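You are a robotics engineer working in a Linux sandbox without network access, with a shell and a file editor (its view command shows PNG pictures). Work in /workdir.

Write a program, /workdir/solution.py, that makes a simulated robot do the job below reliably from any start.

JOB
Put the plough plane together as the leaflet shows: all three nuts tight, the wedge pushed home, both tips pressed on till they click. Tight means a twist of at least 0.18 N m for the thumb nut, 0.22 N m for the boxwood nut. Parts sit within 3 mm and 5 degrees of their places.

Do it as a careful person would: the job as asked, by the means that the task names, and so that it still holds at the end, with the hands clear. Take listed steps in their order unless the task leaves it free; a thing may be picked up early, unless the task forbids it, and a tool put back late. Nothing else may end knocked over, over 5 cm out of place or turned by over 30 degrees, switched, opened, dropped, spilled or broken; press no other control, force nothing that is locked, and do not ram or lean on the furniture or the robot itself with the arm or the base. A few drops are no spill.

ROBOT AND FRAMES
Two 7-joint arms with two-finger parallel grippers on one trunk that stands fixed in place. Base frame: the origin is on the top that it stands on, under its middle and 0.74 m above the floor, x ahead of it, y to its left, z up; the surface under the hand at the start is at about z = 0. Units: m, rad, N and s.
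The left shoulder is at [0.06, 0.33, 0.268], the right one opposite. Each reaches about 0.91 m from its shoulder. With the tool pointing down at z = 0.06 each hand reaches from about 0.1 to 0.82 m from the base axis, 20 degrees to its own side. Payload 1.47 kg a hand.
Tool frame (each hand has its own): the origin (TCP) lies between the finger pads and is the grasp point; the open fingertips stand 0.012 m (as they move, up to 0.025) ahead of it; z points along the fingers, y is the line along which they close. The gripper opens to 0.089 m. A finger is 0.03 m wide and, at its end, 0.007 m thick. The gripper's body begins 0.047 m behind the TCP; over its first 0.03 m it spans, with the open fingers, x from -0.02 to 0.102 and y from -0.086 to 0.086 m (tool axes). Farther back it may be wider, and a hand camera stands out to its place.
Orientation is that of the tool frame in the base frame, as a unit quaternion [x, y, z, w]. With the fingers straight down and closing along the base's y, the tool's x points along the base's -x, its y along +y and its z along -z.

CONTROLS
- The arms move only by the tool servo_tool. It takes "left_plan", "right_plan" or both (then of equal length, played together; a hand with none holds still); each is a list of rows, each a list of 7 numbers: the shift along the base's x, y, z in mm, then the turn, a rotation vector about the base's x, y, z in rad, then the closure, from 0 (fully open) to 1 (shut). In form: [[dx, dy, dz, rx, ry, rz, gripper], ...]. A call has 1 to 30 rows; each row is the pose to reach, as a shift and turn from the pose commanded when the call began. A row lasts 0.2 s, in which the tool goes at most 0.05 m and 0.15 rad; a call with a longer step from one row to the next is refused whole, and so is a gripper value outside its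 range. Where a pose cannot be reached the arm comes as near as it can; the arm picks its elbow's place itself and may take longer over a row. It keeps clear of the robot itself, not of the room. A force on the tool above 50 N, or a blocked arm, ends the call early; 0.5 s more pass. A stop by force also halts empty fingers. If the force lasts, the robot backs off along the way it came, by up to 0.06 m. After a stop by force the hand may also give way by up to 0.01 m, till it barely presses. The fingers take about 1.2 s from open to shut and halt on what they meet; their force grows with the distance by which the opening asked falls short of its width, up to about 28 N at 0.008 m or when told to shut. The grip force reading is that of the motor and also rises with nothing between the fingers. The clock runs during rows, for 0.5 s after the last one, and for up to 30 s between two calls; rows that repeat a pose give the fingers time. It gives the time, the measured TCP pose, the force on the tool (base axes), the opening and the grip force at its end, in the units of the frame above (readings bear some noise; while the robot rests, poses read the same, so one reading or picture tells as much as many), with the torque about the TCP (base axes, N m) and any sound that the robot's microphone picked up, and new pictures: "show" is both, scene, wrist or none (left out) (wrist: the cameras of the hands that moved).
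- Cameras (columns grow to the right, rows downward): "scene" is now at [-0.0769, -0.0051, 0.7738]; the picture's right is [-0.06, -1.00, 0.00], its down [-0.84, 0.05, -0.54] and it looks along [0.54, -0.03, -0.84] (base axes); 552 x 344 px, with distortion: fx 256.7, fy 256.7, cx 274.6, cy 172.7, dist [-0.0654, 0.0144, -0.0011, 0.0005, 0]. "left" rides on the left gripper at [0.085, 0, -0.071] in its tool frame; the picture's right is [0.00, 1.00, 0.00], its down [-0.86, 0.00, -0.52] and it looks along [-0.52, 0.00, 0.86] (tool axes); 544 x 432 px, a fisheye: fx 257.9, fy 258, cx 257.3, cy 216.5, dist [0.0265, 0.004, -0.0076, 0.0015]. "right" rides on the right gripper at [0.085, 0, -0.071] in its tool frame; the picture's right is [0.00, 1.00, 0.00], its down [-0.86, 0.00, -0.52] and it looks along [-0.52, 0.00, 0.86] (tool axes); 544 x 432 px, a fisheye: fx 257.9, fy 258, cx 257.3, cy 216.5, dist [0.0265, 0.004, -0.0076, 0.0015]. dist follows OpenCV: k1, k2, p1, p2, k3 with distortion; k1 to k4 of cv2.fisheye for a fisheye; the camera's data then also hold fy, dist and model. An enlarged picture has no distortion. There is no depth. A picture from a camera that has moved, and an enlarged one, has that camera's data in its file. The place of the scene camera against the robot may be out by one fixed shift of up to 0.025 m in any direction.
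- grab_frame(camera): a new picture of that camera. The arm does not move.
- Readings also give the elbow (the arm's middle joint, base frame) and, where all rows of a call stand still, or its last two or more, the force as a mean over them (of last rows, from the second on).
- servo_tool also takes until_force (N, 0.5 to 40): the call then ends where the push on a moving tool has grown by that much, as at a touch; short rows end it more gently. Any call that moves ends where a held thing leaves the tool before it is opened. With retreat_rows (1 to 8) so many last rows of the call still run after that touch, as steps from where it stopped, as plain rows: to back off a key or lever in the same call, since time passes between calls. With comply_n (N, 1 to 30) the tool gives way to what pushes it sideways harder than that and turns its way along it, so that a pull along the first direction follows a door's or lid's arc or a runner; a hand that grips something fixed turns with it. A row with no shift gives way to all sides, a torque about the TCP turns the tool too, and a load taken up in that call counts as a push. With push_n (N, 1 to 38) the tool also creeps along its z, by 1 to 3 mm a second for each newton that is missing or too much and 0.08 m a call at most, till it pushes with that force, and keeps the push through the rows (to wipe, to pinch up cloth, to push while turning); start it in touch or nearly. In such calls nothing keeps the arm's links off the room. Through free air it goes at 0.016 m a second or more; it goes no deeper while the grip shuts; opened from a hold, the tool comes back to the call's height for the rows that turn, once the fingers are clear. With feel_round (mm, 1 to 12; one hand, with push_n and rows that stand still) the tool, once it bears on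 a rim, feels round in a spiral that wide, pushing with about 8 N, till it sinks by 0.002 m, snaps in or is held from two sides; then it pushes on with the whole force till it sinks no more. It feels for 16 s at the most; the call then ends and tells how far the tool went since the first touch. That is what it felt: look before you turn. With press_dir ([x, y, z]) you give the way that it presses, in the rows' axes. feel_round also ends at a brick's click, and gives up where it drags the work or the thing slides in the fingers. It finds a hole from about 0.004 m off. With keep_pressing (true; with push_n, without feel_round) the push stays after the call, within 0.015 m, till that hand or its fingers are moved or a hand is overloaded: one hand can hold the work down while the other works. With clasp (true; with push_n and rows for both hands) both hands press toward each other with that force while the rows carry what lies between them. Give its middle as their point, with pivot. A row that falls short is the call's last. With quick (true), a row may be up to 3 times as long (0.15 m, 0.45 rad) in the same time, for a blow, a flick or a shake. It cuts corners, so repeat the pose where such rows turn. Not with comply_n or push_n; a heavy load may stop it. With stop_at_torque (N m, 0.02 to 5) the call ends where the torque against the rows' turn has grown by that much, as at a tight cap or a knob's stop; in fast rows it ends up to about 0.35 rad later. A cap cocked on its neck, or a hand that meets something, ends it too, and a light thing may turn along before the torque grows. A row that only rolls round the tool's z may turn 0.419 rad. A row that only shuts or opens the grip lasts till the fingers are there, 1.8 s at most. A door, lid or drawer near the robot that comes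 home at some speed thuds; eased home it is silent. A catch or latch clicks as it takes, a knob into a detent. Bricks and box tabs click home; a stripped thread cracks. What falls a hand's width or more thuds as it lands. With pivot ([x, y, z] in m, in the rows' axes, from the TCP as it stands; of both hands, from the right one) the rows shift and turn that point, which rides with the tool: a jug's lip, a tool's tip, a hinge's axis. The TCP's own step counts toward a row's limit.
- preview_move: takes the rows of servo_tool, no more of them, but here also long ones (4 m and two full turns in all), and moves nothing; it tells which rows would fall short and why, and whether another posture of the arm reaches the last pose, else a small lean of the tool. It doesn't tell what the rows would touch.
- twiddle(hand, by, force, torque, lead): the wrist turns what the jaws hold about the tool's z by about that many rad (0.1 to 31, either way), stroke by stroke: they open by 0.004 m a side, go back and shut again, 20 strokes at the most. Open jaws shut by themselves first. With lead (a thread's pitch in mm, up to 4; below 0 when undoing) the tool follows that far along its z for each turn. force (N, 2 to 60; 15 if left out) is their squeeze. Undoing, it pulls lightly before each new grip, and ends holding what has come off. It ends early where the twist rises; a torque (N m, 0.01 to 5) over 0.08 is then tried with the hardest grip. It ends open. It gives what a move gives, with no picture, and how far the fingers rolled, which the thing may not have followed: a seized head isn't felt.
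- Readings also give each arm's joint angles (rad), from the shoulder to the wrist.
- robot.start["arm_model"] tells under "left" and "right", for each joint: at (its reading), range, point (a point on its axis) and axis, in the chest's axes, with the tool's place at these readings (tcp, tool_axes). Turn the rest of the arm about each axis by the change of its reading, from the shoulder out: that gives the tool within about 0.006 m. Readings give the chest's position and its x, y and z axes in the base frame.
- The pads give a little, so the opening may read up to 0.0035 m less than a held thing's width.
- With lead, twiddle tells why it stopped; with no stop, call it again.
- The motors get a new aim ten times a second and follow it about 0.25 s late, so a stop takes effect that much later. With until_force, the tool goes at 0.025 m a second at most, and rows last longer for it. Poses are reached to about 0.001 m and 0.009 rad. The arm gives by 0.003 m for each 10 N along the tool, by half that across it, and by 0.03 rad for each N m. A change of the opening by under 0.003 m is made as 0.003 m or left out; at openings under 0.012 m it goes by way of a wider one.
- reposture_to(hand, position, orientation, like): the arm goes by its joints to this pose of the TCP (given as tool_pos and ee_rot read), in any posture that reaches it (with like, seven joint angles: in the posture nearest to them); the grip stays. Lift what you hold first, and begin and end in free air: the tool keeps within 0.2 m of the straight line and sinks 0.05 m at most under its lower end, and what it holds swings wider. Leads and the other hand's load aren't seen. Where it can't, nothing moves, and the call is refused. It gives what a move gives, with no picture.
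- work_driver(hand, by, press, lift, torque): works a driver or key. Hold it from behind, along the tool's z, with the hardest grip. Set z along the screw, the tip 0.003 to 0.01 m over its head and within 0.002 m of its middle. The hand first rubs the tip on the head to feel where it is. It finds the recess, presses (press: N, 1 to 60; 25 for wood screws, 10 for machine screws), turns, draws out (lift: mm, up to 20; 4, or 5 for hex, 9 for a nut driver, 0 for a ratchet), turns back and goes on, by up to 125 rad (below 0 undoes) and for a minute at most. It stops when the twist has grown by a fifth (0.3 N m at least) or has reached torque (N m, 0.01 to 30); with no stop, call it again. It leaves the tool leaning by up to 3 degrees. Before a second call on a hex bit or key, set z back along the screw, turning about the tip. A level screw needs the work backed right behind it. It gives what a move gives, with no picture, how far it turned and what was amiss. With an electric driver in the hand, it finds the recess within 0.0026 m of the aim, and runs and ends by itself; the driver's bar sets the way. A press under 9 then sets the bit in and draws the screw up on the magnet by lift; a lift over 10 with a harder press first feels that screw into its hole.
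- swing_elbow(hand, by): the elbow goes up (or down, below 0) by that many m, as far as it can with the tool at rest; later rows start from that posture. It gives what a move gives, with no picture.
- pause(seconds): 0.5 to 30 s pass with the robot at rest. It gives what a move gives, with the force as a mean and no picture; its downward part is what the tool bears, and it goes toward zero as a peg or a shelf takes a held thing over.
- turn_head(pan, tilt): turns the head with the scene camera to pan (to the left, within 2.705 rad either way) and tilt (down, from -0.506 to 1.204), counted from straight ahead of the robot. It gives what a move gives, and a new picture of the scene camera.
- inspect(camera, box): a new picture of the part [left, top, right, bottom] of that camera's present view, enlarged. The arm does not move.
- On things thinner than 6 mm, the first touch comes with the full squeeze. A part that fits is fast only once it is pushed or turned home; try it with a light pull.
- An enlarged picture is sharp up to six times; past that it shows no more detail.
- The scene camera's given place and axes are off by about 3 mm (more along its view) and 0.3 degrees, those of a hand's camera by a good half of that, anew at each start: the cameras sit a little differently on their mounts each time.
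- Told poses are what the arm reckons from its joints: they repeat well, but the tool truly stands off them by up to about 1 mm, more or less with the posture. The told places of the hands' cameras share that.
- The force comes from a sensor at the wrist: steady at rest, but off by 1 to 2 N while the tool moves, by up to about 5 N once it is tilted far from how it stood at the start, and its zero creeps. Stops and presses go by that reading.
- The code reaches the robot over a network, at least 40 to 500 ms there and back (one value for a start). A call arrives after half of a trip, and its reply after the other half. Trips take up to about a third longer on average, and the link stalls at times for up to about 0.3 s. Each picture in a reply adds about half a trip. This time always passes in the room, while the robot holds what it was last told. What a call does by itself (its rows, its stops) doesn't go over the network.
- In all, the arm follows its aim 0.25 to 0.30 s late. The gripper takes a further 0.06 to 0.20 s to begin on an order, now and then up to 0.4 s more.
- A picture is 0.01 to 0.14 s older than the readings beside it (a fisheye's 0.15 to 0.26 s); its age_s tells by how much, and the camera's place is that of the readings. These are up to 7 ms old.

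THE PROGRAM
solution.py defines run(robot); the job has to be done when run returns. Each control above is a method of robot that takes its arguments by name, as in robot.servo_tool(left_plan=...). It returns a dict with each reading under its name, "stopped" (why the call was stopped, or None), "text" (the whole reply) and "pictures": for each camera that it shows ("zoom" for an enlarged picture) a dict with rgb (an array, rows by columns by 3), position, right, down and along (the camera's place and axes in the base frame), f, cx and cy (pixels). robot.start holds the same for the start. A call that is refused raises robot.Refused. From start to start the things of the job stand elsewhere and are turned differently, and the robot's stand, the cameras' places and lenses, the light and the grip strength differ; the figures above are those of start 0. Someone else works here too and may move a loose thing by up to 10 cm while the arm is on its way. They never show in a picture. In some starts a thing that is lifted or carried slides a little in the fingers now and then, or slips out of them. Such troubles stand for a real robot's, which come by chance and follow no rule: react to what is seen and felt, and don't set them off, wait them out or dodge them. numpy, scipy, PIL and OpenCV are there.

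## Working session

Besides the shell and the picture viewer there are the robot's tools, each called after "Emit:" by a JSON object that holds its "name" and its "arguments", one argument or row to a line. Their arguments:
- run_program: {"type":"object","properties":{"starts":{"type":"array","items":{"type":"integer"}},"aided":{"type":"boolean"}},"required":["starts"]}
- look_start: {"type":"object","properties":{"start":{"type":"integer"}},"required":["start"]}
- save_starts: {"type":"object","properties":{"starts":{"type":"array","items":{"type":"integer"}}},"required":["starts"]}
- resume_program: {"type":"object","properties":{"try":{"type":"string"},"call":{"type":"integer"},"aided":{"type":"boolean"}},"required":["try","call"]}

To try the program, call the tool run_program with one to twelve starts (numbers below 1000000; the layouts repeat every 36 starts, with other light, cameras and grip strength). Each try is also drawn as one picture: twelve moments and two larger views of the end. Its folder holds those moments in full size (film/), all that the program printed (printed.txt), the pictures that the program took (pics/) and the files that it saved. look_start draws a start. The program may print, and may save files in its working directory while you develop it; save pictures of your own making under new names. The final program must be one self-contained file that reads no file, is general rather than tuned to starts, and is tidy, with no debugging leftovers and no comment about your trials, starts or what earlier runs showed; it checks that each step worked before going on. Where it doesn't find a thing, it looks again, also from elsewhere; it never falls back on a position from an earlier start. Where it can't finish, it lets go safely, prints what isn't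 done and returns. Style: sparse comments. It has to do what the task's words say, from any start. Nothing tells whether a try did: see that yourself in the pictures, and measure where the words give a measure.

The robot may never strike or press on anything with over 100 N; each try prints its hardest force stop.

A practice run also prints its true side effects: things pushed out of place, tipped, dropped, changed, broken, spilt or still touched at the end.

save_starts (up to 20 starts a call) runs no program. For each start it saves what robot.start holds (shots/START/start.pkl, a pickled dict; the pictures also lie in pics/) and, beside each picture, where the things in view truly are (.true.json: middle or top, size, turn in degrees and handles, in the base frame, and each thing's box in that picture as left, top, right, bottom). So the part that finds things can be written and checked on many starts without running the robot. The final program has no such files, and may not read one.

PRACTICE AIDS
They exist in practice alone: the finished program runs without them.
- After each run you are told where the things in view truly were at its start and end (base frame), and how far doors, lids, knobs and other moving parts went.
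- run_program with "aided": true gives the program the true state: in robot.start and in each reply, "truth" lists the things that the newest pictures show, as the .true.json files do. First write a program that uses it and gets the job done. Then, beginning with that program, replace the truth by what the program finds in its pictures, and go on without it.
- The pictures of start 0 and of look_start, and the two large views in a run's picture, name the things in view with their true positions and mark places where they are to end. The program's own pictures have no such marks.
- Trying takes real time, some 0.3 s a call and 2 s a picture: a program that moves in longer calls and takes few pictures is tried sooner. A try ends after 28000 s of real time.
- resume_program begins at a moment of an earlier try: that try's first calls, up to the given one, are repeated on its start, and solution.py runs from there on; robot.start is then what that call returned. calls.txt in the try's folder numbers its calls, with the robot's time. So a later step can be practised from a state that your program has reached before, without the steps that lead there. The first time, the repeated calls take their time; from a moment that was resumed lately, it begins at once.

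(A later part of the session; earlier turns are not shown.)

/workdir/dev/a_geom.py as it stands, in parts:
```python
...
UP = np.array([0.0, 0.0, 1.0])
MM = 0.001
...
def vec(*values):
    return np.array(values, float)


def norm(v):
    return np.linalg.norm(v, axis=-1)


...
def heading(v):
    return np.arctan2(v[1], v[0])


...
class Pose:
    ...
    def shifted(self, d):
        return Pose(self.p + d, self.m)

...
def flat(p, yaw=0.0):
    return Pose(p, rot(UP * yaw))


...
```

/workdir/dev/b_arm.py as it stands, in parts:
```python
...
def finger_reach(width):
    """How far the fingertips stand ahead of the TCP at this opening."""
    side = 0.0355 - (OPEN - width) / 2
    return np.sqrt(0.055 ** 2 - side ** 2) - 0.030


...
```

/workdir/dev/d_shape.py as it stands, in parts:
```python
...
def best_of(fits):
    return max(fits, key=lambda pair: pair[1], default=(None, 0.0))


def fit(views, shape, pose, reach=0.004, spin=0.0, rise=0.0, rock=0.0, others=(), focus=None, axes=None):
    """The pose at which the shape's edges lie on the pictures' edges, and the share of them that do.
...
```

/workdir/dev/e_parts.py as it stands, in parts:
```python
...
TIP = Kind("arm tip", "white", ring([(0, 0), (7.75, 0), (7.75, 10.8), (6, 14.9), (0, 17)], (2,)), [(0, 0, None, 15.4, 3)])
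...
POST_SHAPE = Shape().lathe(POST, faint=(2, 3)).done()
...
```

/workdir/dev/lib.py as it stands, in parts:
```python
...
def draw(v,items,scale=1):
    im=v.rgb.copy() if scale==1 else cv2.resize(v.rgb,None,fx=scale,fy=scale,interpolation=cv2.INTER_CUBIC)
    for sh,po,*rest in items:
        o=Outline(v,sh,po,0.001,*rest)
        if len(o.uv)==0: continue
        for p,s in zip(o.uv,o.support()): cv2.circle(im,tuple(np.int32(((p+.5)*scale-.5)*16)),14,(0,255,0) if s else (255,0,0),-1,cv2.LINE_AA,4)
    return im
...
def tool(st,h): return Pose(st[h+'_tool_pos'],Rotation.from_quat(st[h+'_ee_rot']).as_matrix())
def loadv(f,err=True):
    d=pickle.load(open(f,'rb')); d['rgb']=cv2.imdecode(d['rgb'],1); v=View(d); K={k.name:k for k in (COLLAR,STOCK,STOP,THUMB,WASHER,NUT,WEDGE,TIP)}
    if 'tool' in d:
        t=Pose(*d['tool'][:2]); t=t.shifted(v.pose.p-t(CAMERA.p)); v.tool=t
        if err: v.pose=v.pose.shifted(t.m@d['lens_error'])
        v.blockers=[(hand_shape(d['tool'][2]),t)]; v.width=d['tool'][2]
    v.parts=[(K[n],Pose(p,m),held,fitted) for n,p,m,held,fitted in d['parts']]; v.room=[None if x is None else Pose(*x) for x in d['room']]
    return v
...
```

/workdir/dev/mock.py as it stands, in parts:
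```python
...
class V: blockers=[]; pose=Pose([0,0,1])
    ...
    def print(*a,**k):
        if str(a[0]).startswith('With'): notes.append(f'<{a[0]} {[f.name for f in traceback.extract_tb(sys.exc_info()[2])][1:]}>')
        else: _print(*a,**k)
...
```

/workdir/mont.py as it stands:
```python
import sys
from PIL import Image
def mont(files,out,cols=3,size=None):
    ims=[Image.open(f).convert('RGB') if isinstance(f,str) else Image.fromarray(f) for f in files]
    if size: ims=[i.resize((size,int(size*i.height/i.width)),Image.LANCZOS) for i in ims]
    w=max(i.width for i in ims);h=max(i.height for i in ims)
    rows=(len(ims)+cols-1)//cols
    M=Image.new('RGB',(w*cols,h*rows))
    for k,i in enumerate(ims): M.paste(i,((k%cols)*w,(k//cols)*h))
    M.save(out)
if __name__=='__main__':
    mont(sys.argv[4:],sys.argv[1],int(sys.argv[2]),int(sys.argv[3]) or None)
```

```bash
cd /workdir; for s in 81 107 89 108; do echo "== $s"; grep -E "^ ?\[|SCAN|CENTRE|PUSH|FEEL|pressed|heard|^held|^target|z-free|FAILED|feel_round|== pick" runs/029_start$s/log.txt | sed 's/ r[0-9]* servo//; s/ T\[[^]]*\]//' | cut -c1-330 | grep -v "^ \[\[ *-3.00 *-2.40" ; done
```

```text
== 81
== pick arm tip [ 0.31 -0.02  0.00] [(np.float64(0.15), 'left', (0, 0)), (np.float64(0.17), 'left', (0, 0))]
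held [-1.91  0.05 -1.24] 0.0 0.88 free [0.19 0.00 0.49] [-0.06 -1.77 -0.00] 0.86
target [-0.42 -0.35  0.00] 0.0 0.79
  z-free [ 0.31 -0.16  0.58] 0.81
SCANX
 [ 0.00  0.00  0.00  0.00  0.00  0.00  0.00  0.00  0.00  0.00  0.00]
 [ 0.73  0.56  0.40  0.54  0.62  0.48  0.28  0.56  0.70  1.22  0.76]
 [-0.35 -0.10 -0.66 -0.35 -0.54 -0.73 -0.62 -0.35 -0.84 -0.78 -0.82]
 [ 5.49  4.69  3.79  5.49  6.09  6.49  6.69  6.99  7.19  7.29  7.29]
 [ 0.61 -0.11 -0.40 -1.35 -1.77 -2.27 -2.12 -1.76 -1.02 -1.13 -0.74]
 [ 0.35  0.40  0.69  0.15  0.48  0.54  0.28  0.26  0.57  0.16  0.50]
 [ 1.00 -0.30 -0.50  1.90  2.90  3.20  3.10  4.60  4.30  4.00  4.10]
 [ 0.00  0.00  0.00  0.00  0.00  0.00  0.00  0.00  0.00  0.00  0.00]]
SCANY
 [[-2.10 -2.10 -2.10 -2.10 -2.10 -2.10 -2.10 -2.10 -2.10 -2.10 -2.10]
 [-3.00 -2.40 -1.80 -1.20 -0.60  0.00  0.60  1.20  1.80  2.40  3.00]
 [ 1.00  0.84  1.33  0.65  0.23  0.21  0.30  0.65  0.71  0.92  1.49]
 [-0.60 -0.72 -0.57 -0.18 -0.45 -0.82 -0.57 -0.97 -1.07 -1.44 -1.02]
 [ 6.89  6.89  6.89  4.69  4.79  3.99  4.49  5.69  6.09  6.09  6.99]
 [-0.40 -0.05 -0.36  0.79  0.35  0.11  0.03 -0.50  0.01 -0.16 -1.48]
 [-0.11  0.09  0.02  1.03  0.20  0.41 -0.45 -0.74 -1.03 -1.13 -0.04]
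 [ 3.60  2.60  3.60 -0.20 -0.30 -0.20  0.10  1.70  2.40  2.50  4.40]
 [ 0.00  0.00  0.00  0.00  0.00  0.00  0.00  0.00  0.00  0.00  0.00]]
CENTRE -2.1 -0.3
PUSH 6 [-0.17 -0.26  5.89] [0.50 0.90 0.20] 0
PUSH 4 [ 0.03 -0.26  3.89] [ 0.30  0.40 -0.20] 0
PUSH 2 [ 0.13 -0.36  1.79] [0.10 0.40 0.00] 0
PUSH 0 [ 0.23 -0.36 -0.41] [ 0.10  0.30 -0.10] 0
PUSH -2 [ 0.53 -0.36 -0.51] [-0.80  1.30  3.00] 0
PUSH -4 [ 0.43 -0.36 -0.61] [-0.50  1.40  5.40] 0
PUSH -6 [ 0.53 -0.46 -0.71] [-1.60  2.60  8.40] 0
  #63 t144.3 left_plan=4 p[0.5608,-0.0354,0.1326] F[-2.8,2.8,10.2] w0.0152 g28.2 heard: snap
PUSH -8 [ 0.83 -0.56 -1.61] [-2.70  3.20 10.20] 0
pressed to [ 1.59 -1.17 -0.36]
== pick arm tip [0.36 0.11 0.00] [(np.float64(0.61), 'left', (0, 0.006)), (np.float64(0.7), 'left', (0, 0.006))]
held [-1.04  0.12 -0.72] -0.0 0.91 free [ 0.06 -0.03  0.30] [-0.28 -1.28 -0.00] 0.9
target [0.23 0.15 0.00] -0.0 0.76
  z-free [ 0.31 -0.29  0.75] 0.75
  #85 t179.0 left_plan=2 push_n=14 feel_round=3 p[0.4364,-0.0317,0.1318] F[-0.6,0.7,1.0] w0.0156 g28.1 the left tool went since the first touch: [-0.0014, 0.0011, -0.0083] heard: snap stopped in row 2 (left hand): it sank and bears again, or is held from two sides; the commanded pose is now the measured one
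FEEL [-0.94 -0.48 -1.91] 2
pressed to [ 1.15 -0.67 -0.46]
== 107
== pick arm tip [ 0.44 -0.04  0.00] [(np.float64(0.15), 'right', (0, 0)), (np.float64(0.15), 'right', (0, 0))]
held [-1.62  0.20 -0.77] 0.0 0.88 free [0.05 0.02 0.24] [ 0.14 -0.97 -0.00] 0.89
target [2.40 1.65 0.00] -0.0 0.76
  z-free [0.53 0.56 1.36] 0.81
SCANX
 [ 0.00  0.00  0.00  0.00  0.00  0.00  0.00  0.00  0.00  0.00  0.00]
 [-0.54 -0.22 -1.46 -0.85 -1.24  0.07 -0.32 -0.07 -0.04 -0.42 -0.60]
 [-0.96 -0.61 -0.53 -0.33 -0.26 -0.76 -0.69 -0.55 -0.62 -0.69 -0.83]
 [ 4.05  3.75  4.35  3.75  3.65  6.75  6.75  6.95  6.95  6.85  6.85]
 [ 0.78 -0.28  0.00 -0.78 -0.85 -0.99 -1.06 -0.99 -0.92 -0.78 -1.06]
 [-0.50  0.00  0.00  0.07 -0.14  0.00  0.07  0.14 -0.07  0.21 -0.07]
 [-0.30 -0.30 -0.30 -0.20 -0.30  4.10  4.30  4.80  4.40  4.40  4.60]
 [ 0.00  0.00  0.00  0.00  0.00  0.00  0.00  0.00  0.00  0.00  0.00]]
SCANY
 [[-1.80 -1.80 -1.80 -1.80 -1.80 -1.80 -1.80 -1.80 -1.80 -1.80 -1.80]
 [-3.00 -2.40 -1.80 -1.20 -0.60  0.00  0.60  1.20  1.80  2.40  3.00]
 [-0.12 -0.54 -0.89 -1.11 -0.89 -1.53 -0.68 -1.45 -0.96 -0.74 -0.60]
 [-0.58  0.52 -0.15 -0.82 -1.07 -0.89 -1.21 -1.45 -1.27 -1.66 -1.56]
 [ 6.65  5.75  5.15  3.85  3.75  3.45  3.55  3.65  5.55  5.75  6.25]
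 [-1.06 -0.63 -0.49 -0.07 -0.49  0.42 -0.42  0.49 -0.78 -1.06 -0.92]
 [ 0.36  0.92  1.35  0.07  0.07 -0.57  0.00 -1.06 -0.92 -0.92 -0.77]
 [ 4.20  2.80  2.20 -0.30 -0.10 -0.40 -0.20 -0.50  2.30  3.20  3.70]
 [ 0.00  0.00  0.00  0.00  0.00  0.00  0.00  0.00  0.00  0.00  0.00]]
CENTRE -1.8 0.0
PUSH 6 [-0.15 -1.51  6.25] [0.00 0.10 0.00] 0
PUSH 4 [-0.05 -1.11  4.15] [-0.30 -0.10  0.00] 0
PUSH 2 [-0.05 -1.31  2.05] [-0.30 -0.10 -0.10] 0
PUSH 0 [-0.05 -1.21  0.25] [-0.20 -0.40 -0.20] 0
PUSH -2 [-0.05 -0.81 -0.65] [-1.00 -0.70  2.50] 0
PUSH -4 [ 0.05 -0.91 -0.75] [-1.80 -0.40  5.30] 0
PUSH -6 [ 0.15 -0.81 -0.85] [-3.30 -1.70  8.70] 0
  #63 t132.1 right_plan=4 p[0.4389,0.0348,0.132] F[-4.7,-2.9,11.3] w0.0156 g27.8 heard: snap
PUSH -8 [-0.25 -1.11 -1.75] [-4.80 -3.00 11.00] 0
pressed to [ 0.07 -1.08 -0.66]
== pick arm tip [0.50 0.17 0.00] [(np.float64(0.0), 'right', (0, 0)), (np.float64(0.01), 'right', (0, 0))]
held [-1.24  0.15 -0.65] 0.0 0.84 free [ 0.13 -0.09  0.37] [-0.64 -1.30  0.00] 0.89
target [3.03 0.61 0.00] 0.0 0.77
  z-free [0.61 0.39 1.29] 0.81
  #85 t161.6 right_plan=2 push_n=14 feel_round=3 p[0.559,0.0341,0.1318] F[-0.1,-0.1,0.9] w0.0153 g27.9 the right tool went since the first touch: [-0.0031, -0.0009, -0.0087] heard: snap stopped in row 2 (right hand): it sank and bears again, or is held from two sides; the commanded pose is now the measured one
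FEEL [-1.90 -1.75 -1.84] 1
pressed to [ 0.44 -0.15 -0.56]
== 89
== pick arm tip [ 0.57 -0.08  0.00] [(np.float64(0.15), 'right', (0, 0)), (np.float64(0.15), 'right', (0, 0))]
held [-1.51  0.36 -0.82] -0.0 0.87 free [0.08 0.02 0.25] [ 0.12 -0.93 -0.00] 0.88
target [-1.36 -0.55  0.00] 0.0 0.81
  z-free [0.49 0.50 1.10] 0.83
SCANX
 [ 0.00  0.00  0.00  0.00  0.00  0.00  0.00  0.00  0.00  0.00  0.00]
 [ 0.50  0.39  0.00  0.26  0.08  0.53  0.43  0.54  0.44  0.40  0.44]
 [ 1.26  1.46  1.25  1.52  1.37  1.00  1.21  1.20  1.40  1.39  1.46]
 [ 4.60  4.70  4.00  5.70  5.90  6.80  6.80  6.90  6.90  6.90  6.90]
 [ 0.08 -0.14 -0.22 -1.28 -2.12 -0.85 -0.43 -0.35 -0.57 -0.85 -0.78]
 [ 0.49 -0.14 -0.21 -0.27  0.03  0.01 -0.28 -0.07 -0.13 -0.13 -0.06]
 [ 0.00 -0.10 -0.40  2.30  3.40  3.80  3.50  3.30  3.80  3.60  3.50]
 [ 0.00  0.00  0.00  0.00  0.00  0.00  0.00  0.00  0.00  0.00  0.00]]
SCANY
 [[-2.40 -2.40 -2.40 -2.40 -2.40 -2.40 -2.40 -2.40 -2.40 -2.40 -2.40]
 [-3.00 -2.40 -1.80 -1.20 -0.60  0.00  0.60  1.20  1.80  2.40  3.00]
 [ 0.49  0.64  0.65  0.86  0.24  0.53  0.39  0.26  0.62  0.42  0.85]
 [ 0.92  0.89  0.99  0.75  1.36  1.04  0.44  0.69  0.72  0.62  0.44]
 [ 7.00  7.00  6.80  6.80  4.80  5.20  5.20  4.60  5.40  5.30  5.50]
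 [-0.22 -0.36 -0.28 -0.28  0.08 -0.07 -0.00  0.13  0.34  0.19 -0.44]
 [-0.77 -0.35 -0.14 -0.14  0.64 -0.21 -0.14 -0.71 -1.07 -1.35 -1.41]
 [ 3.40  3.40  3.50  3.10 -0.30 -0.10  0.10  0.10  0.80  0.90  2.40]
 [ 0.00  0.00  0.00  0.00  0.00  0.00  0.00  0.00  0.00  0.00  0.00]]
CENTRE -2.4 0.3
PUSH 6 [-0.86  1.09  5.70] [-0.30  0.40  0.60] 0
PUSH 4 [-0.56  1.29  3.50] [-0.20  0.00 -0.30] 0
PUSH 2 [-0.76  1.39  1.80] [-0.30 -0.20 -0.20] 0
PUSH 0 [-0.76  1.39 -0.40] [ 0.00  0.00 -0.10] 0
PUSH -2 [-0.76  1.49 -0.60] [-0.10 -0.10  2.10] 0
PUSH -4 [-0.66  1.59 -0.70] [-1.50 -1.50  6.30] 0
PUSH -6 [-0.56  1.59 -0.90] [-2.80 -1.70  9.40] 0
  #64 t162.0 right_plan=4 p[0.4393,0.0348,0.1318] F[-3.6,-2.8,10.9] w0.0157 g20.5 heard: snap
PUSH -8 [-0.86  1.49 -2.00] [-3.60 -2.70 11.20] 0
pressed to [-0.24  1.21 -0.36]
== pick arm tip [ 0.74 -0.09  0.00] [(np.float64(0.23), 'right', (0.15, 0)), (np.float64(0.24), 'right', (0.15, 0))]
held [-1.41  0.19 -1.23] -0.0 0.88 free [ 0.08 -0.02  0.35] [-0.10 -1.14 -0.01] 0.88
target [-1.04 -0.96  0.00] 0.0 0.78
  z-free [0.22 0.12 0.53] 0.77
  #86 t204.8 right_plan=2 push_n=14 feel_round=3 p[0.5597,0.0355,0.1345] F[-0.5,-1.1,2.7] w0.0157 g20.3 the right tool went since the first touch: [-0.0032, -0.0014, -0.0076] stopped in row 2 (right hand): it sank and bears again, or is held from two sides; the commanded pose is now the measured one
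FEEL [-1.85  1.02 -0.17] 8
  #93 t215.9 right_plan=13 until_force=30 p[0.561,0.0355,0.1458] F[0.7,-0.7,1.2] w0.0 g14.3 heard: snap stopped in row 12 (right hand): the force on the tool changed by as much as was asked; the commanded pose now lies on the row's line, as far along as the tool got
pressed to [-0.06  1.09 -0.46]
== 108
== pick arm tip [ 0.63  0.10 -0.00] [(np.float64(1.6), 'left', (0, -0.011)), (np.float64(1.82), 'left', (0, -0.006))]
held [-0.97  0.04 -1.08] -0.0 0.78 free [ 0.12 -0.03  0.39] [-0.21 -2.09 -0.01] 0.81
target [0.68 0.15 0.00] -0.0 0.77
  z-free [ 0.36 -0.35  0.74] 0.79
SCANX
 [ 0.00  0.00  0.00  0.00  0.00  0.00  0.00  0.00  0.00  0.00  0.00]
 [-0.06 -0.17 -0.56 -0.95 -0.20  0.68 -0.13 -0.09 -0.06 -0.16  0.30]
 [-0.26 -0.04 -0.12 -0.19 -0.26 -0.05  0.02  0.09 -0.12 -0.05  0.16]
 [ 5.23  4.83  5.63  4.53  6.53  7.33  7.33  7.43  7.33  7.33  7.33]
 [ 0.50 -0.21 -1.34 -0.28 -2.48 -0.99 -0.78 -0.21 -1.41 -1.49 -1.27]
 [ 0.78  0.07  0.21  0.14 -0.35  0.00 -0.07  0.50 -0.28 -0.21 -0.28]
 [ 0.20 -0.10  2.30  0.00  4.40  5.30  4.10  4.60  5.70  5.80  5.60]
 [ 0.00  0.00  0.00  0.00  0.00  0.00  0.00  0.00  0.00  0.00  0.00]]
SCANY
 [[-2.20 -2.20 -2.20 -2.20 -2.20 -2.20 -2.20 -2.20 -2.20 -2.20 -2.20]
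 [-3.00 -2.40 -1.80 -1.20 -0.60  0.00  0.60  1.20  1.80  2.40  3.00]
 [ 0.19  0.48  0.48 -0.94 -0.58 -1.01 -0.30 -1.00 -0.44 -0.79 -0.51]
 [-0.16 -0.19  0.06  0.17 -0.22 -0.40 -0.72 -0.61 -0.64 -0.61 -0.92]
 [ 7.13  7.13  6.83  5.03  4.93  4.63  4.63  4.53  4.43  4.73  4.93]
 [-0.99 -1.06 -0.21  0.78  0.00  0.00 -0.07 -0.21 -0.28  0.21 -0.07]
 [-0.14 -0.21  0.64  2.05  0.57  0.14 -0.21 -0.78 -0.57 -0.64 -1.34]
 [ 5.30  5.10  2.80  0.40  0.00  0.00 -0.10  0.00 -0.10  0.00  0.40]
 [ 0.00  0.00  0.00  0.00  0.00  0.00  0.00  0.00  1.00  0.00  0.00]]
CENTRE -2.2 0.9
PUSH 6 [-0.13  0.19  5.53] [0.10 0.20 0.00] 0
PUSH 4 [-0.13  0.29  3.43] [0.00 0.20 0.10] 0
PUSH 2 [ 0.07 -0.11  1.43] [-0.20  0.10  0.30] 0
PUSH 0 [ 0.07  0.09 -0.07] [-0.40  0.30  1.90] 0
PUSH -2 [ 0.17 -0.01 -0.17] [-1.10  0.90  4.70] 0
PUSH -4 [ 0.07 -0.11 -0.27] [-1.00  1.60  7.80] 0
  #58 t148.6 left_plan=4 p[0.4477,0.0277,0.1328] F[-2.3,2.6,10.7] w0.0154 g28.2 heard: snap
PUSH -6 [-0.13 -0.11 -1.27] [-2.50  2.80 10.80] 0
pressed to [ 0.60 -0.80 -0.26]
== pick arm tip [0.61 0.19 0.00] [(np.float64(0.4), 'left', (0, 0)), (np.float64(0.41), 'left', (0, 0))]
held [-0.79 -0.08 -0.51] -0.0 0.81 free [ 0.20 -0.04  0.55] [-0.32 -2.37  0.00] 0.85
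target [1.10 0.27 0.00] -0.0 0.73
  z-free [ 0.43 -0.23  0.84] 0.77
  #80 t189.2 left_plan=2 push_n=14 feel_round=3 p[0.5586,0.0358,0.1323] F[-0.6,0.2,1.4] w0.0154 g27.4 the left tool went since the first touch: [-0.004, 0.0021, -0.0085] heard: snap stopped in row 2 (left hand): it sank and bears again, or is held from two sides; the commanded pose is now the measured one
FEEL [-2.85  2.05 -1.19] 0
pressed to [ 2.98 -2.38 -0.26]
```

```bash
cd /workdir && ls runs/029_start107/v0[3-9]*.pkl | tr '\n' ' '; grep -nE "SCANX|CENTRE|pressed" runs/029_start107/log.txt; cat > /tmp/t1.py <<'E'
PIECES=('a_geom','b_arm','d_shape','e_parts')
exec(open('/workdir/dev/lib.py').read())
fs=sorted(glob.glob('runs/029_start107/v0[1-9]*.pkl'))
k=0
for f in fs:
    v=loadv(f)
    if not hasattr(v,'tool') or v.tool.p[2]>.25: continue
    print(f,v.tool.p,v.width)
    items=[(TIP.shape,p) for kk,p,held,fitted in v.parts if kk is TIP and not held]
    cv2.imwrite(f'/tmp/c{k}.png',v.rgb[...,::-1]); k+=1
E
python3 /tmp/t1.py && python3 mont.py /tmp/m.png 4 450 /tmp/c[0-7].png
```

```text
runs/029_start107/v030.pkl runs/029_start107/v055.pkl runs/029_start107/v066.pkl runs/029_start107/v072.pkl runs/029_start107/v074.pkl runs/029_start107/v077.pkl runs/029_start107/v081.pkl runs/029_start107/v083.pkl runs/029_start107/v088.pkl runs/029_start107/v094.pkl runs/029_start107/v096.pkl 36:SCANX
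67:CENTRE -1.8 0.0
92:pressed to [ 0.07 -1.08 -0.66]
116:pressed to [ 0.44 -0.15 -0.56]
runs/029_start107/v018.pkl [0.67 0.04 0.2 ] 0.0888
runs/029_start107/v024.pkl [ 0.43 -0.04  0.07] 0.0237
runs/029_start107/v028.pkl [0.44 0.03 0.16] 0.0156
runs/029_start107/v030.pkl [0.44 0.04 0.15] 0.0156
runs/029_start107/v055.pkl [0.44 0.04 0.15] 0.0156
runs/029_start107/v066.pkl [0.44 0.04 0.16] 0.0237
runs/029_start107/v072.pkl [0.44 0.04 0.18] 0.0
runs/029_start107/v074.pkl [0.44 0.04 0.18] 0.0399
runs/029_start107/v077.pkl [0.5  0.17 0.07] 0.0228
runs/029_start107/v081.pkl [0.56 0.03 0.16] 0.0153
runs/029_start107/v083.pkl [0.56 0.04 0.15] 0.0153
runs/029_start107/v088.pkl [0.56 0.04 0.17] 0.0237
runs/029_start107/v094.pkl [0.56 0.04 0.18] 0.0
runs/029_start107/v096.pkl [0.56 0.04 0.18] 0.0399
```

View /tmp/m.png

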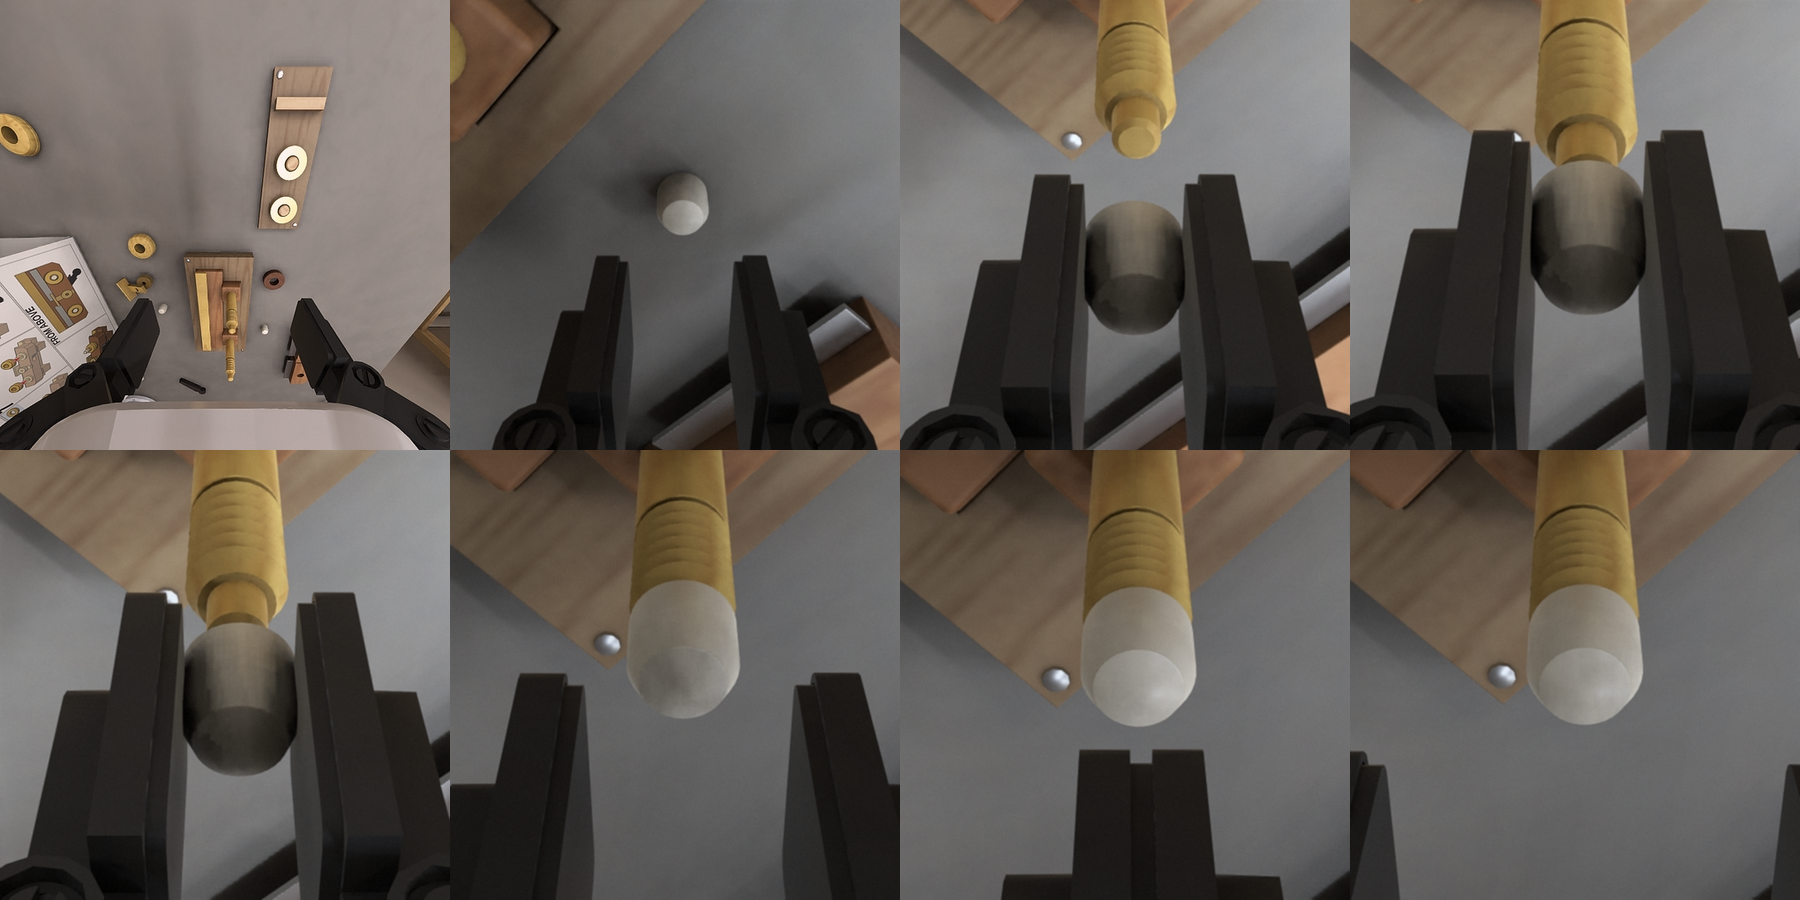

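```bash
cd /workdir && cat > /tmp/t2.py <<'E'
PIECES=('a_geom','b_arm','d_shape','e_parts')
exec(open('/workdir/dev/lib.py').read())
import re
k=0
for run in (81,107,89,108):
  for f in sorted(glob.glob(f'runs/029_start{run}/v0[1-9]*.pkl')):
    v=loadv(f)
    if not hasattr(v,'tool') or not .1<v.tool.p[2]<.195: continue
    F=v.room[0]; post=min((flat(F([x,0,0])) for x in(-.06,.06)),key=lambda p:norm((p.p-v.tool.p)[:2]))
    R=flat([0,0,0],-heading(v.tool.m[:,0])); held=[p for kk,p,h,fi in v.parts if kk is TIP and h]
    on=not held
    others=[(TIP.shape,post.shifted(UP*.105))] if on else []
    a,s=fit([v],POST_SHAPE,post,.005,others=others); b,s2=fit([v],POST_SHAPE,a,.002,rise=.003,others=others)
    if on: g=a.shifted(UP*.105)
    else: g=flat(v.tool.p*[1,1,0]+UP*(v.tool.p[2]-finger_reach(.0154)-.003))
    c,s3=fit([v],TIP.shape,g,.011 if not on else .004); d,s4=fit([v],TIP.shape,c,.002,rise=.003)
    print(run,f[-7:-4],f'z{v.tool.p[2]:.3f} w{v.width:.3f} post-tool',R(a.p-v.tool.p)[:2]/MM,f'{s:.2f} free',R(b.p-a.p)/MM,f'{s2:.2f} | tip-post',R(c.p-a.p)/MM,f'{s3:.2f} free',R(d.p-c.p)/MM,f'{s4:.2f}')
    if run==107 and f[-7:-4] in('028','055','074','066'):
        cv2.imwrite(f'/tmp/c{k}.png',draw(v,[(POST_SHAPE,a,others),(TIP.shape,c)])[...,::-1]); k+=1
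E
python3 /tmp/t2.py && python3 mont.py /tmp/m.png 2 700 /tmp/c[0-3].png
```

```text
81 028 z0.165 w0.015 post-tool [ 0.16 -1.3 ] 0.79 free [0.36 0.01 0.6 ] 0.80 | tip-post [ -0.8    1.37 137.25] 0.83 free [-0.99 -0.02 -1.12] 0.89
81 030 z0.147 w0.015 post-tool [-2.29  0.36] 0.67 free [0.57 0.01 0.83] 0.69 | tip-post [  1.74  -0.27 119.23] 0.79 free [-1.2  -0.04 -1.35] 0.92
81 055 z0.148 w0.015 post-tool [-0.41  1.1 ] 0.71 free [0.36 0.01 0.52] 0.74 | tip-post [ -0.08  -0.99 119.55] 0.83 free [-1.11 -0.02 -1.21] 0.93
81 066 z0.161 w0.024 post-tool [1.46 0.73] 0.72 free [0.58 0.02 1.14] 0.82 | tip-post [ -0.51   0.13 105.  ] 0.93 free [-0.91  0.03 -1.33] 0.92
81 072 z0.177 w0.000 post-tool [ 0.55 -0.88] 0.73 free [0.99 0.04 2.12] 0.84 | tip-post [ -0.55   0.14 105.  ] 0.98 free [-0.26  0.   -0.4 ] 0.98
81 074 z0.177 w0.040 post-tool [ 0.44 -0.93] 0.77 free [0.85 0.05 1.79] 0.84 | tip-post [ -0.53   0.15 105.  ] 0.95 free [-0.41  0.01 -0.64] 0.93
81 081 z0.165 w0.016 post-tool [5.76 0.67] 0.76 free [0.42 0.01 0.75] 0.75 | tip-post [ -0.16  -0.52 137.2 ] 0.90 free [-0.82 -0.05 -0.91] 0.89
81 083 z0.147 w0.016 post-tool [ 4.93 -0.89] 0.66 free [0.54 0.01 0.87] 0.66 | tip-post [  0.62   1.24 118.7 ] 0.87 free [-0.71  0.01 -0.79] 0.88
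81 088 z0.167 w0.024 post-tool [ 6.41 -0.21] 0.71 free [0.91 0.04 2.  ] 0.78 | tip-post [ -0.52   0.14 105.  ] 0.97 free [ 0.03 -0.    0.04] 0.97
81 094 z0.177 w0.000 post-tool [ 0.07 -1.05] 0.74 free [0.47 0.02 0.99] 0.79 | tip-post [ -0.42   0.07 105.  ] 0.99 free [-0.38 -0.02 -0.59] 0.97
81 096 z0.177 w0.040 post-tool [ 0.19 -1.16] 0.74 free [0.47 0.02 0.98] 0.80 | tip-post [ -0.46   0.08 105.  ] 0.98 free [-0.32 -0.01 -0.5 ] 0.97
107 028 z0.165 w0.016 post-tool [ 2.67 -0.53] 0.76 free [0.76 0.02 1.36] 0.81 | tip-post [ -3.55   0.71 136.9 ] 0.91 free [-0.63 -0.04 -0.72] 0.89
107 030 z0.147 w0.016 post-tool [-1.09  0.17] 0.67 free [1.24 0.01 1.86] 0.68 | tip-post [  0.23   0.03 119.  ] 0.88 free [-0.62 -0.03 -0.69] 0.85
107 055 z0.146 w0.016 post-tool [-0.06  0.6 ] 0.71 free [ 0.6  -0.    0.89] 0.72 | tip-post [ -1.19  -0.3  117.79] 0.86 free [-0.49 -0.02 -0.54] 0.84
107 066 z0.162 w0.024 post-tool [0.21 1.1 ] 0.74 free [ 0.86 -0.03  1.71] 0.72 | tip-post [ -0.4   -0.24 105.  ] 0.88 free [-0.49 -0.02 -0.73] 0.91
107 072 z0.177 w0.000 post-tool [-0.39  0.56] 0.76 free [ 0.46 -0.01  1.  ] 0.77 | tip-post [ -0.19  -0.26 105.  ] 0.98 free [-0.33 -0.01 -0.53] 0.98
107 074 z0.177 w0.040 post-tool [0.04 0.42] 0.75 free [ 1.04 -0.02  2.3 ] 0.72 | tip-post [ -0.38  -0.25 105.  ] 0.98 free [0.06 0.   0.1 ] 0.98
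107 081 z0.165 w0.015 post-tool [ 3.79 -0.91] 0.77 free [0.73 0.02 1.3 ] 0.81 | tip-post [ -4.46   1.14 136.66] 0.88 free [-0.53 -0.01 -0.58] 0.85
107 083 z0.147 w0.015 post-tool [-2.13  1.06] 0.62 free [ 0.71 -0.    1.08] 0.67 | tip-post [  1.46  -0.88 118.96] 0.88 free [-0.49 -0.   -0.54] 0.89
107 088 z0.167 w0.024 post-tool [0.37 0.21] 0.81 free [-0.07  0.   -0.14] 0.81 | tip-post [  0.03  -0.18 105.  ] 0.83 free [-1.24 -0.04 -1.82] 0.97
107 094 z0.178 w0.000 post-tool [0.11 0.7 ] 0.68 free [ 2.29 -0.02  0.87] 0.55 | tip-post [ -0.72  -0.39 105.  ] 0.91 free [1.16 0.1  1.93] 0.96
107 096 z0.177 w0.040 post-tool [0.17 0.66] 0.74 free [ 0.71 -0.01  1.53] 0.73 | tip-post [ -0.34  -0.26 105.  ] 0.99 free [-0.19 -0.01 -0.31] 0.98
89 029 z0.165 w0.016 post-tool [-1.23  1.05] 0.82 free [ 0.68 -0.    1.07] 0.83 | tip-post [  0.48  -0.79 136.62] 0.84 free [-0.68 -0.02 -0.75] 0.87
89 031 z0.147 w0.016 post-tool [-1.71  0.55] 0.73 free [ 0.62 -0.    0.87] 0.74 | tip-post [  0.76  -0.47 118.66] 0.82 free [-0.35  0.   -0.37] 0.82
89 056 z0.147 w0.016 post-tool [1.01 0.89] 0.77 free [ 0.49 -0.    0.72] 0.78 | tip-post [ -1.52  -1.01 119.05] 0.86 free [-0.47  0.   -0.5 ] 0.85
89 067 z0.161 w0.024 post-tool [0.52 0.12] 0.79 free [1.41 0.   2.58] 0.84 | tip-post [ -0.55   0.06 105.  ] 0.92 free [-0.06 -0.   -0.09] 0.91
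89 073 z0.176 w0.000 post-tool [ 0.64 -0.21] 0.75 free [0.99 0.02 2.03] 0.82 | tip-post [ -0.37   0.1  105.  ] 0.99 free [-0.13  0.   -0.2 ] 0.98
89 075 z0.176 w0.040 post-tool [0.64 0.04] 0.74 free [1.08 0.01 2.2 ] 0.81 | tip-post [ -0.38   0.1  105.  ] 0.98 free [-0.09 -0.   -0.14] 0.98
89 082 z0.166 w0.016 post-tool [-0.12 -0.4 ] 0.78 free [ 0.24 -0.    0.51] 0.77 | tip-post [  0.95   0.58 137.68] 0.85 free [-1.14  0.02 -1.55] 0.87
89 084 z0.147 w0.016 post-tool [-0.32  0.03] 0.67 free [0.62 0.   1.21] 0.70 | tip-post [  1.25  -0.04 119.28] 0.87 free [-1.09  0.   -1.46] 0.85
89 089 z0.168 w0.024 post-tool [ 0.01 -0.61] 0.83 free [0.28 0.01 0.7 ] 0.85 | tip-post [ -1.13   0.23 105.  ] 0.98 free [0.82 0.02 1.52] 0.99
89 095 z0.177 w0.000 post-tool [-0.06  0.99] 0.84 free [0.58 0.01 1.16] 0.84 | tip-post [ -0.35   0.13 105.  ] 0.98 free [-0.25 -0.   -0.39] 0.98
89 097 z0.177 w0.040 post-tool [0.09 0.92] 0.79 free [0.82 0.01 1.65] 0.84 | tip-post [ -0.41   0.13 105.  ] 0.99 free [-0.08 -0.   -0.12] 0.99
108 024 z0.165 w0.015 post-tool [-11.1    0.73] 0.77 free [0.52 0.01 0.78] 0.79 | tip-post [ 13.04  -0.91 137.27] 0.25 free [ 0.58  0.46 -1.76] 0.34
108 026 z0.147 w0.015 post-tool [-11.54  -0.49] 0.68 free [0.67 0.02 0.89] 0.71 | tip-post [  0.84   0.06 118.8 ] 0.80 free [-1.28  0.03 -1.32] 0.85
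108 051 z0.148 w0.015 post-tool [-9.78  0.31] 0.74 free [0.64 0.01 0.86] 0.77 | tip-post [ -1.14  -0.49 119.8 ] 0.77 free [-1.19 -0.01 -1.22] 0.83
108 061 z0.163 w0.024 post-tool [-10.08   0.29] 0.77 free [0.82 0.02 1.37] 0.79 | tip-post [ -0.51   0.13 105.  ] 0.94 free [-0.1  -0.   -0.14] 0.95
108 067 z0.177 w0.000 post-tool [0.05 0.14] 0.77 free [0.91 0.02 1.81] 0.84 | tip-post [ -0.35   0.11 105.  ] 0.92 free [-0.09 -0.   -0.15] 0.93
108 069 z0.177 w0.040 post-tool [0.02 0.18] 0.77 free [0.95 0.04 1.91] 0.83 | tip-post [ -0.35   0.13 105.  ] 0.99 free [0.03 0.   0.05] 0.99
108 076 z0.165 w0.015 post-tool [1.04 0.96] 0.73 free [0.49 0.01 0.84] 0.77 | tip-post [ -1.31  -1.02 136.72] 0.85 free [-0.4  -0.   -0.46] 0.82
108 078 z0.146 w0.015 post-tool [-0.37  0.39] 0.71 free [0.56 0.02 0.82] 0.75 | tip-post [  0.28  -0.45 118.28] 0.88 free [-0.37 -0.01 -0.41] 0.86
108 083 z0.167 w0.024 post-tool [1.1  0.09] 0.80 free [0.31 0.02 0.62] 0.83 | tip-post [ -0.4    0.16 105.  ] 0.85 free [-0.16 -0.   -0.24] 0.83
108 089 z0.178 w0.000 post-tool [-5.21  1.2 ] 0.76 free [0.83 0.02 3.08] 0.78 | tip-post [ -0.35   0.17 105.  ] 0.85 free [0.28 0.   0.47] 0.86
108 091 z0.177 w0.040 post-tool [-5.32  1.06] 0.84 free [0.58 0.02 1.17] 0.87 | tip-post [ -0.45   0.18 105.  ] 0.88 free [0.09 0.   0.14] 0.90
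```

View /tmp/m.png

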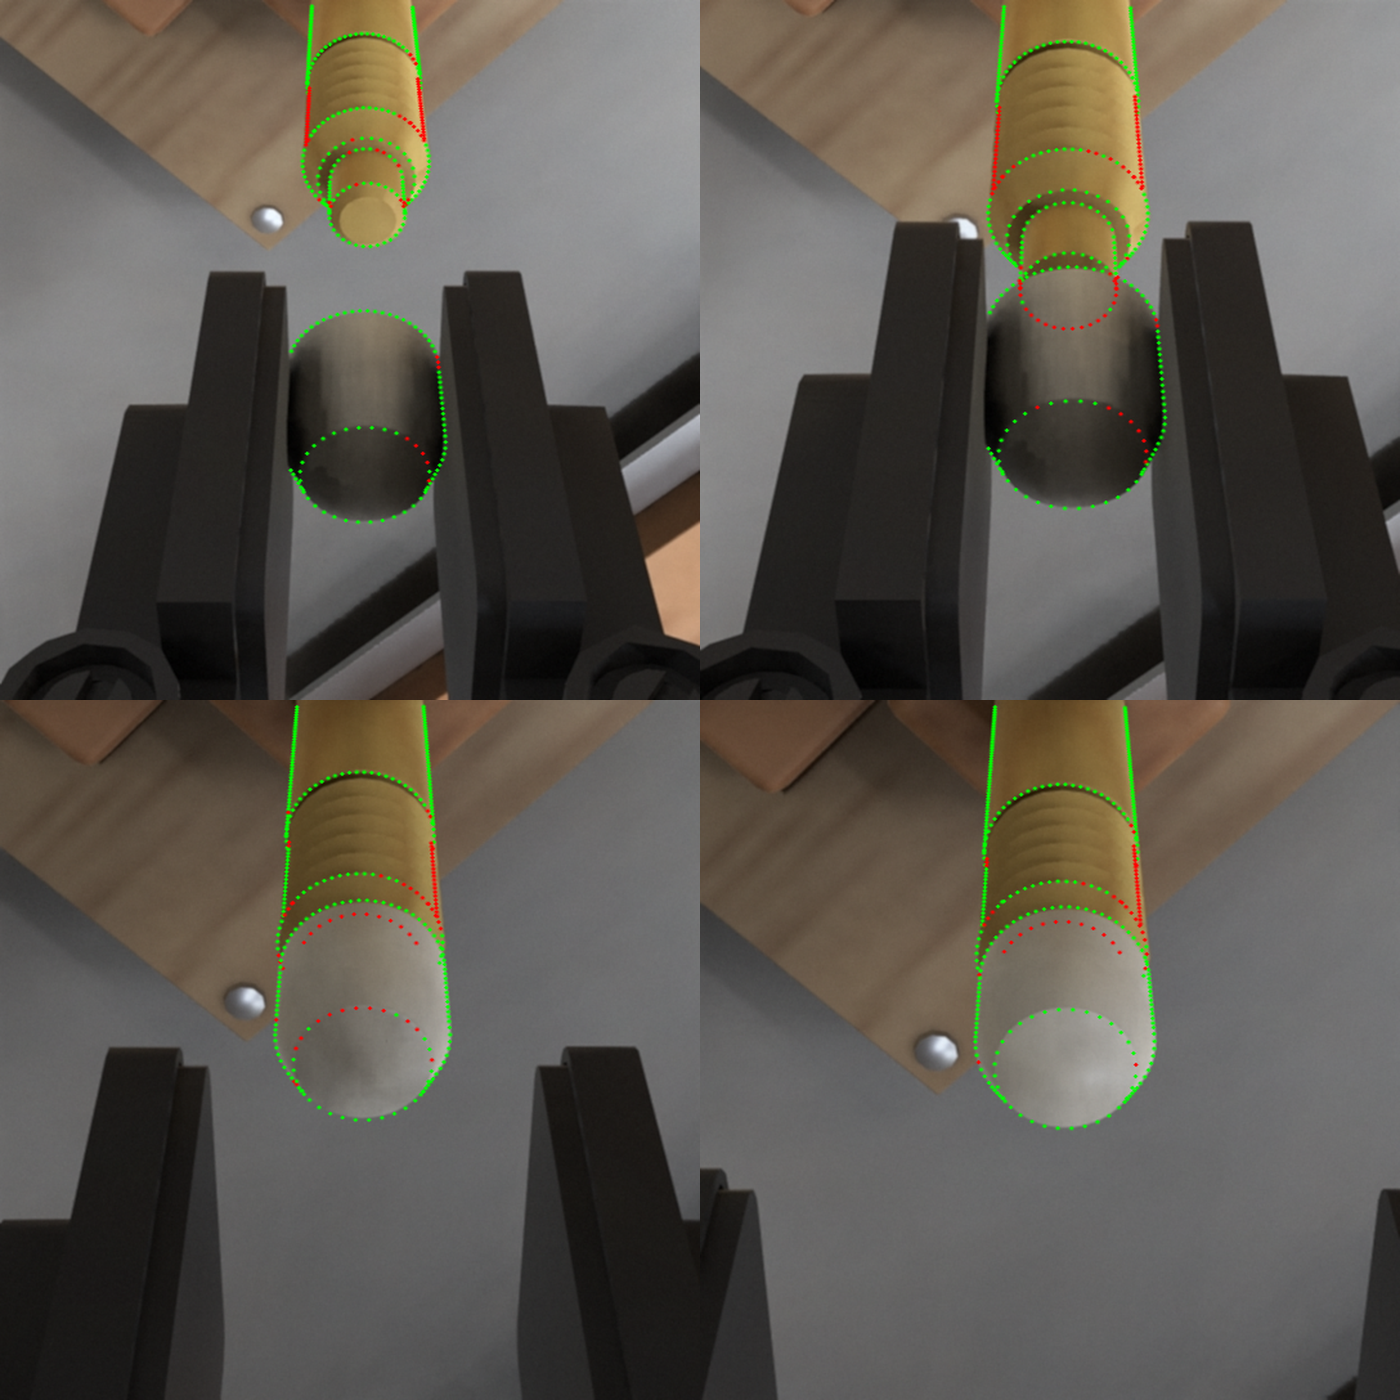

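```bash
cd /workdir && cat > /tmp/h2.py <<'E'
PIECES=('a_geom','b_arm','d_shape','e_parts')
exec(open('/workdir/dev/lib.py').read())
import re,collections
R_=collections.defaultdict(list)
for f in sorted(glob.glob('runs/02[789]_start*/o*_bring.jpg')):
    g=re.sub(r'o(\d+)_bring.jpg',r'v\1.pkl',f); d=pickle.load(open(g,'rb')); v=loadv(g)
    H=[(k,p) for k,p,h,fi in v.parts if h]
    if not H or ('start89' in f and '028' in f): continue
    k,exp=H[0]; spin=0 if k.round else .05
    R=flat([0,0,0],-heading(v.tool.m[:,0]))
    T=[t for t in d['truth'] if k.name in t['name']]; t=min(T,key=lambda t:norm(vec(*t['centre'])-exp(k.middle))) if T else None
    a,s=fit([v],k.shape,exp,.006,spin)
    out=[fit([v],k.shape,exp.shifted(-UP*sl),.004,spin,rise=.002) for sl in (0,.003,.006,-.003)]
    b,s2=best_of(out)
    tz=(t['centre'][2]-exp(k.middle)[2])/MM if t else 99
    R_[k.name].append(f"{f[5:8]}/{f[14:].split('/')[0]:>3} tz{tz:5.1f} tilt{t['tilt'] if t else -1:2} fix{R(a.p-exp.p)[:2]/MM} {s:.2f} | z0 {(out[0][0].p-exp.p)[2]/MM:5.1f} {out[0][1]:.2f} best {R(b.p-exp.p)/MM} {s2:.2f}")
for k,L in R_.items():
    print(k); print('\n'.join(L[:19]))
E
python3 /tmp/h2.py
```

```text
Traceback (most recent call last):
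  File "/tmp/h2.py", line 11, in <module>
    T=[t for t in d['truth'] if k.name in t['name']]; t=min(T,key=lambda t:norm(vec(*t['centre'])-exp(k.middle))) if T else None
                  ~^^^^^^^^^
KeyError: 'truth'
```

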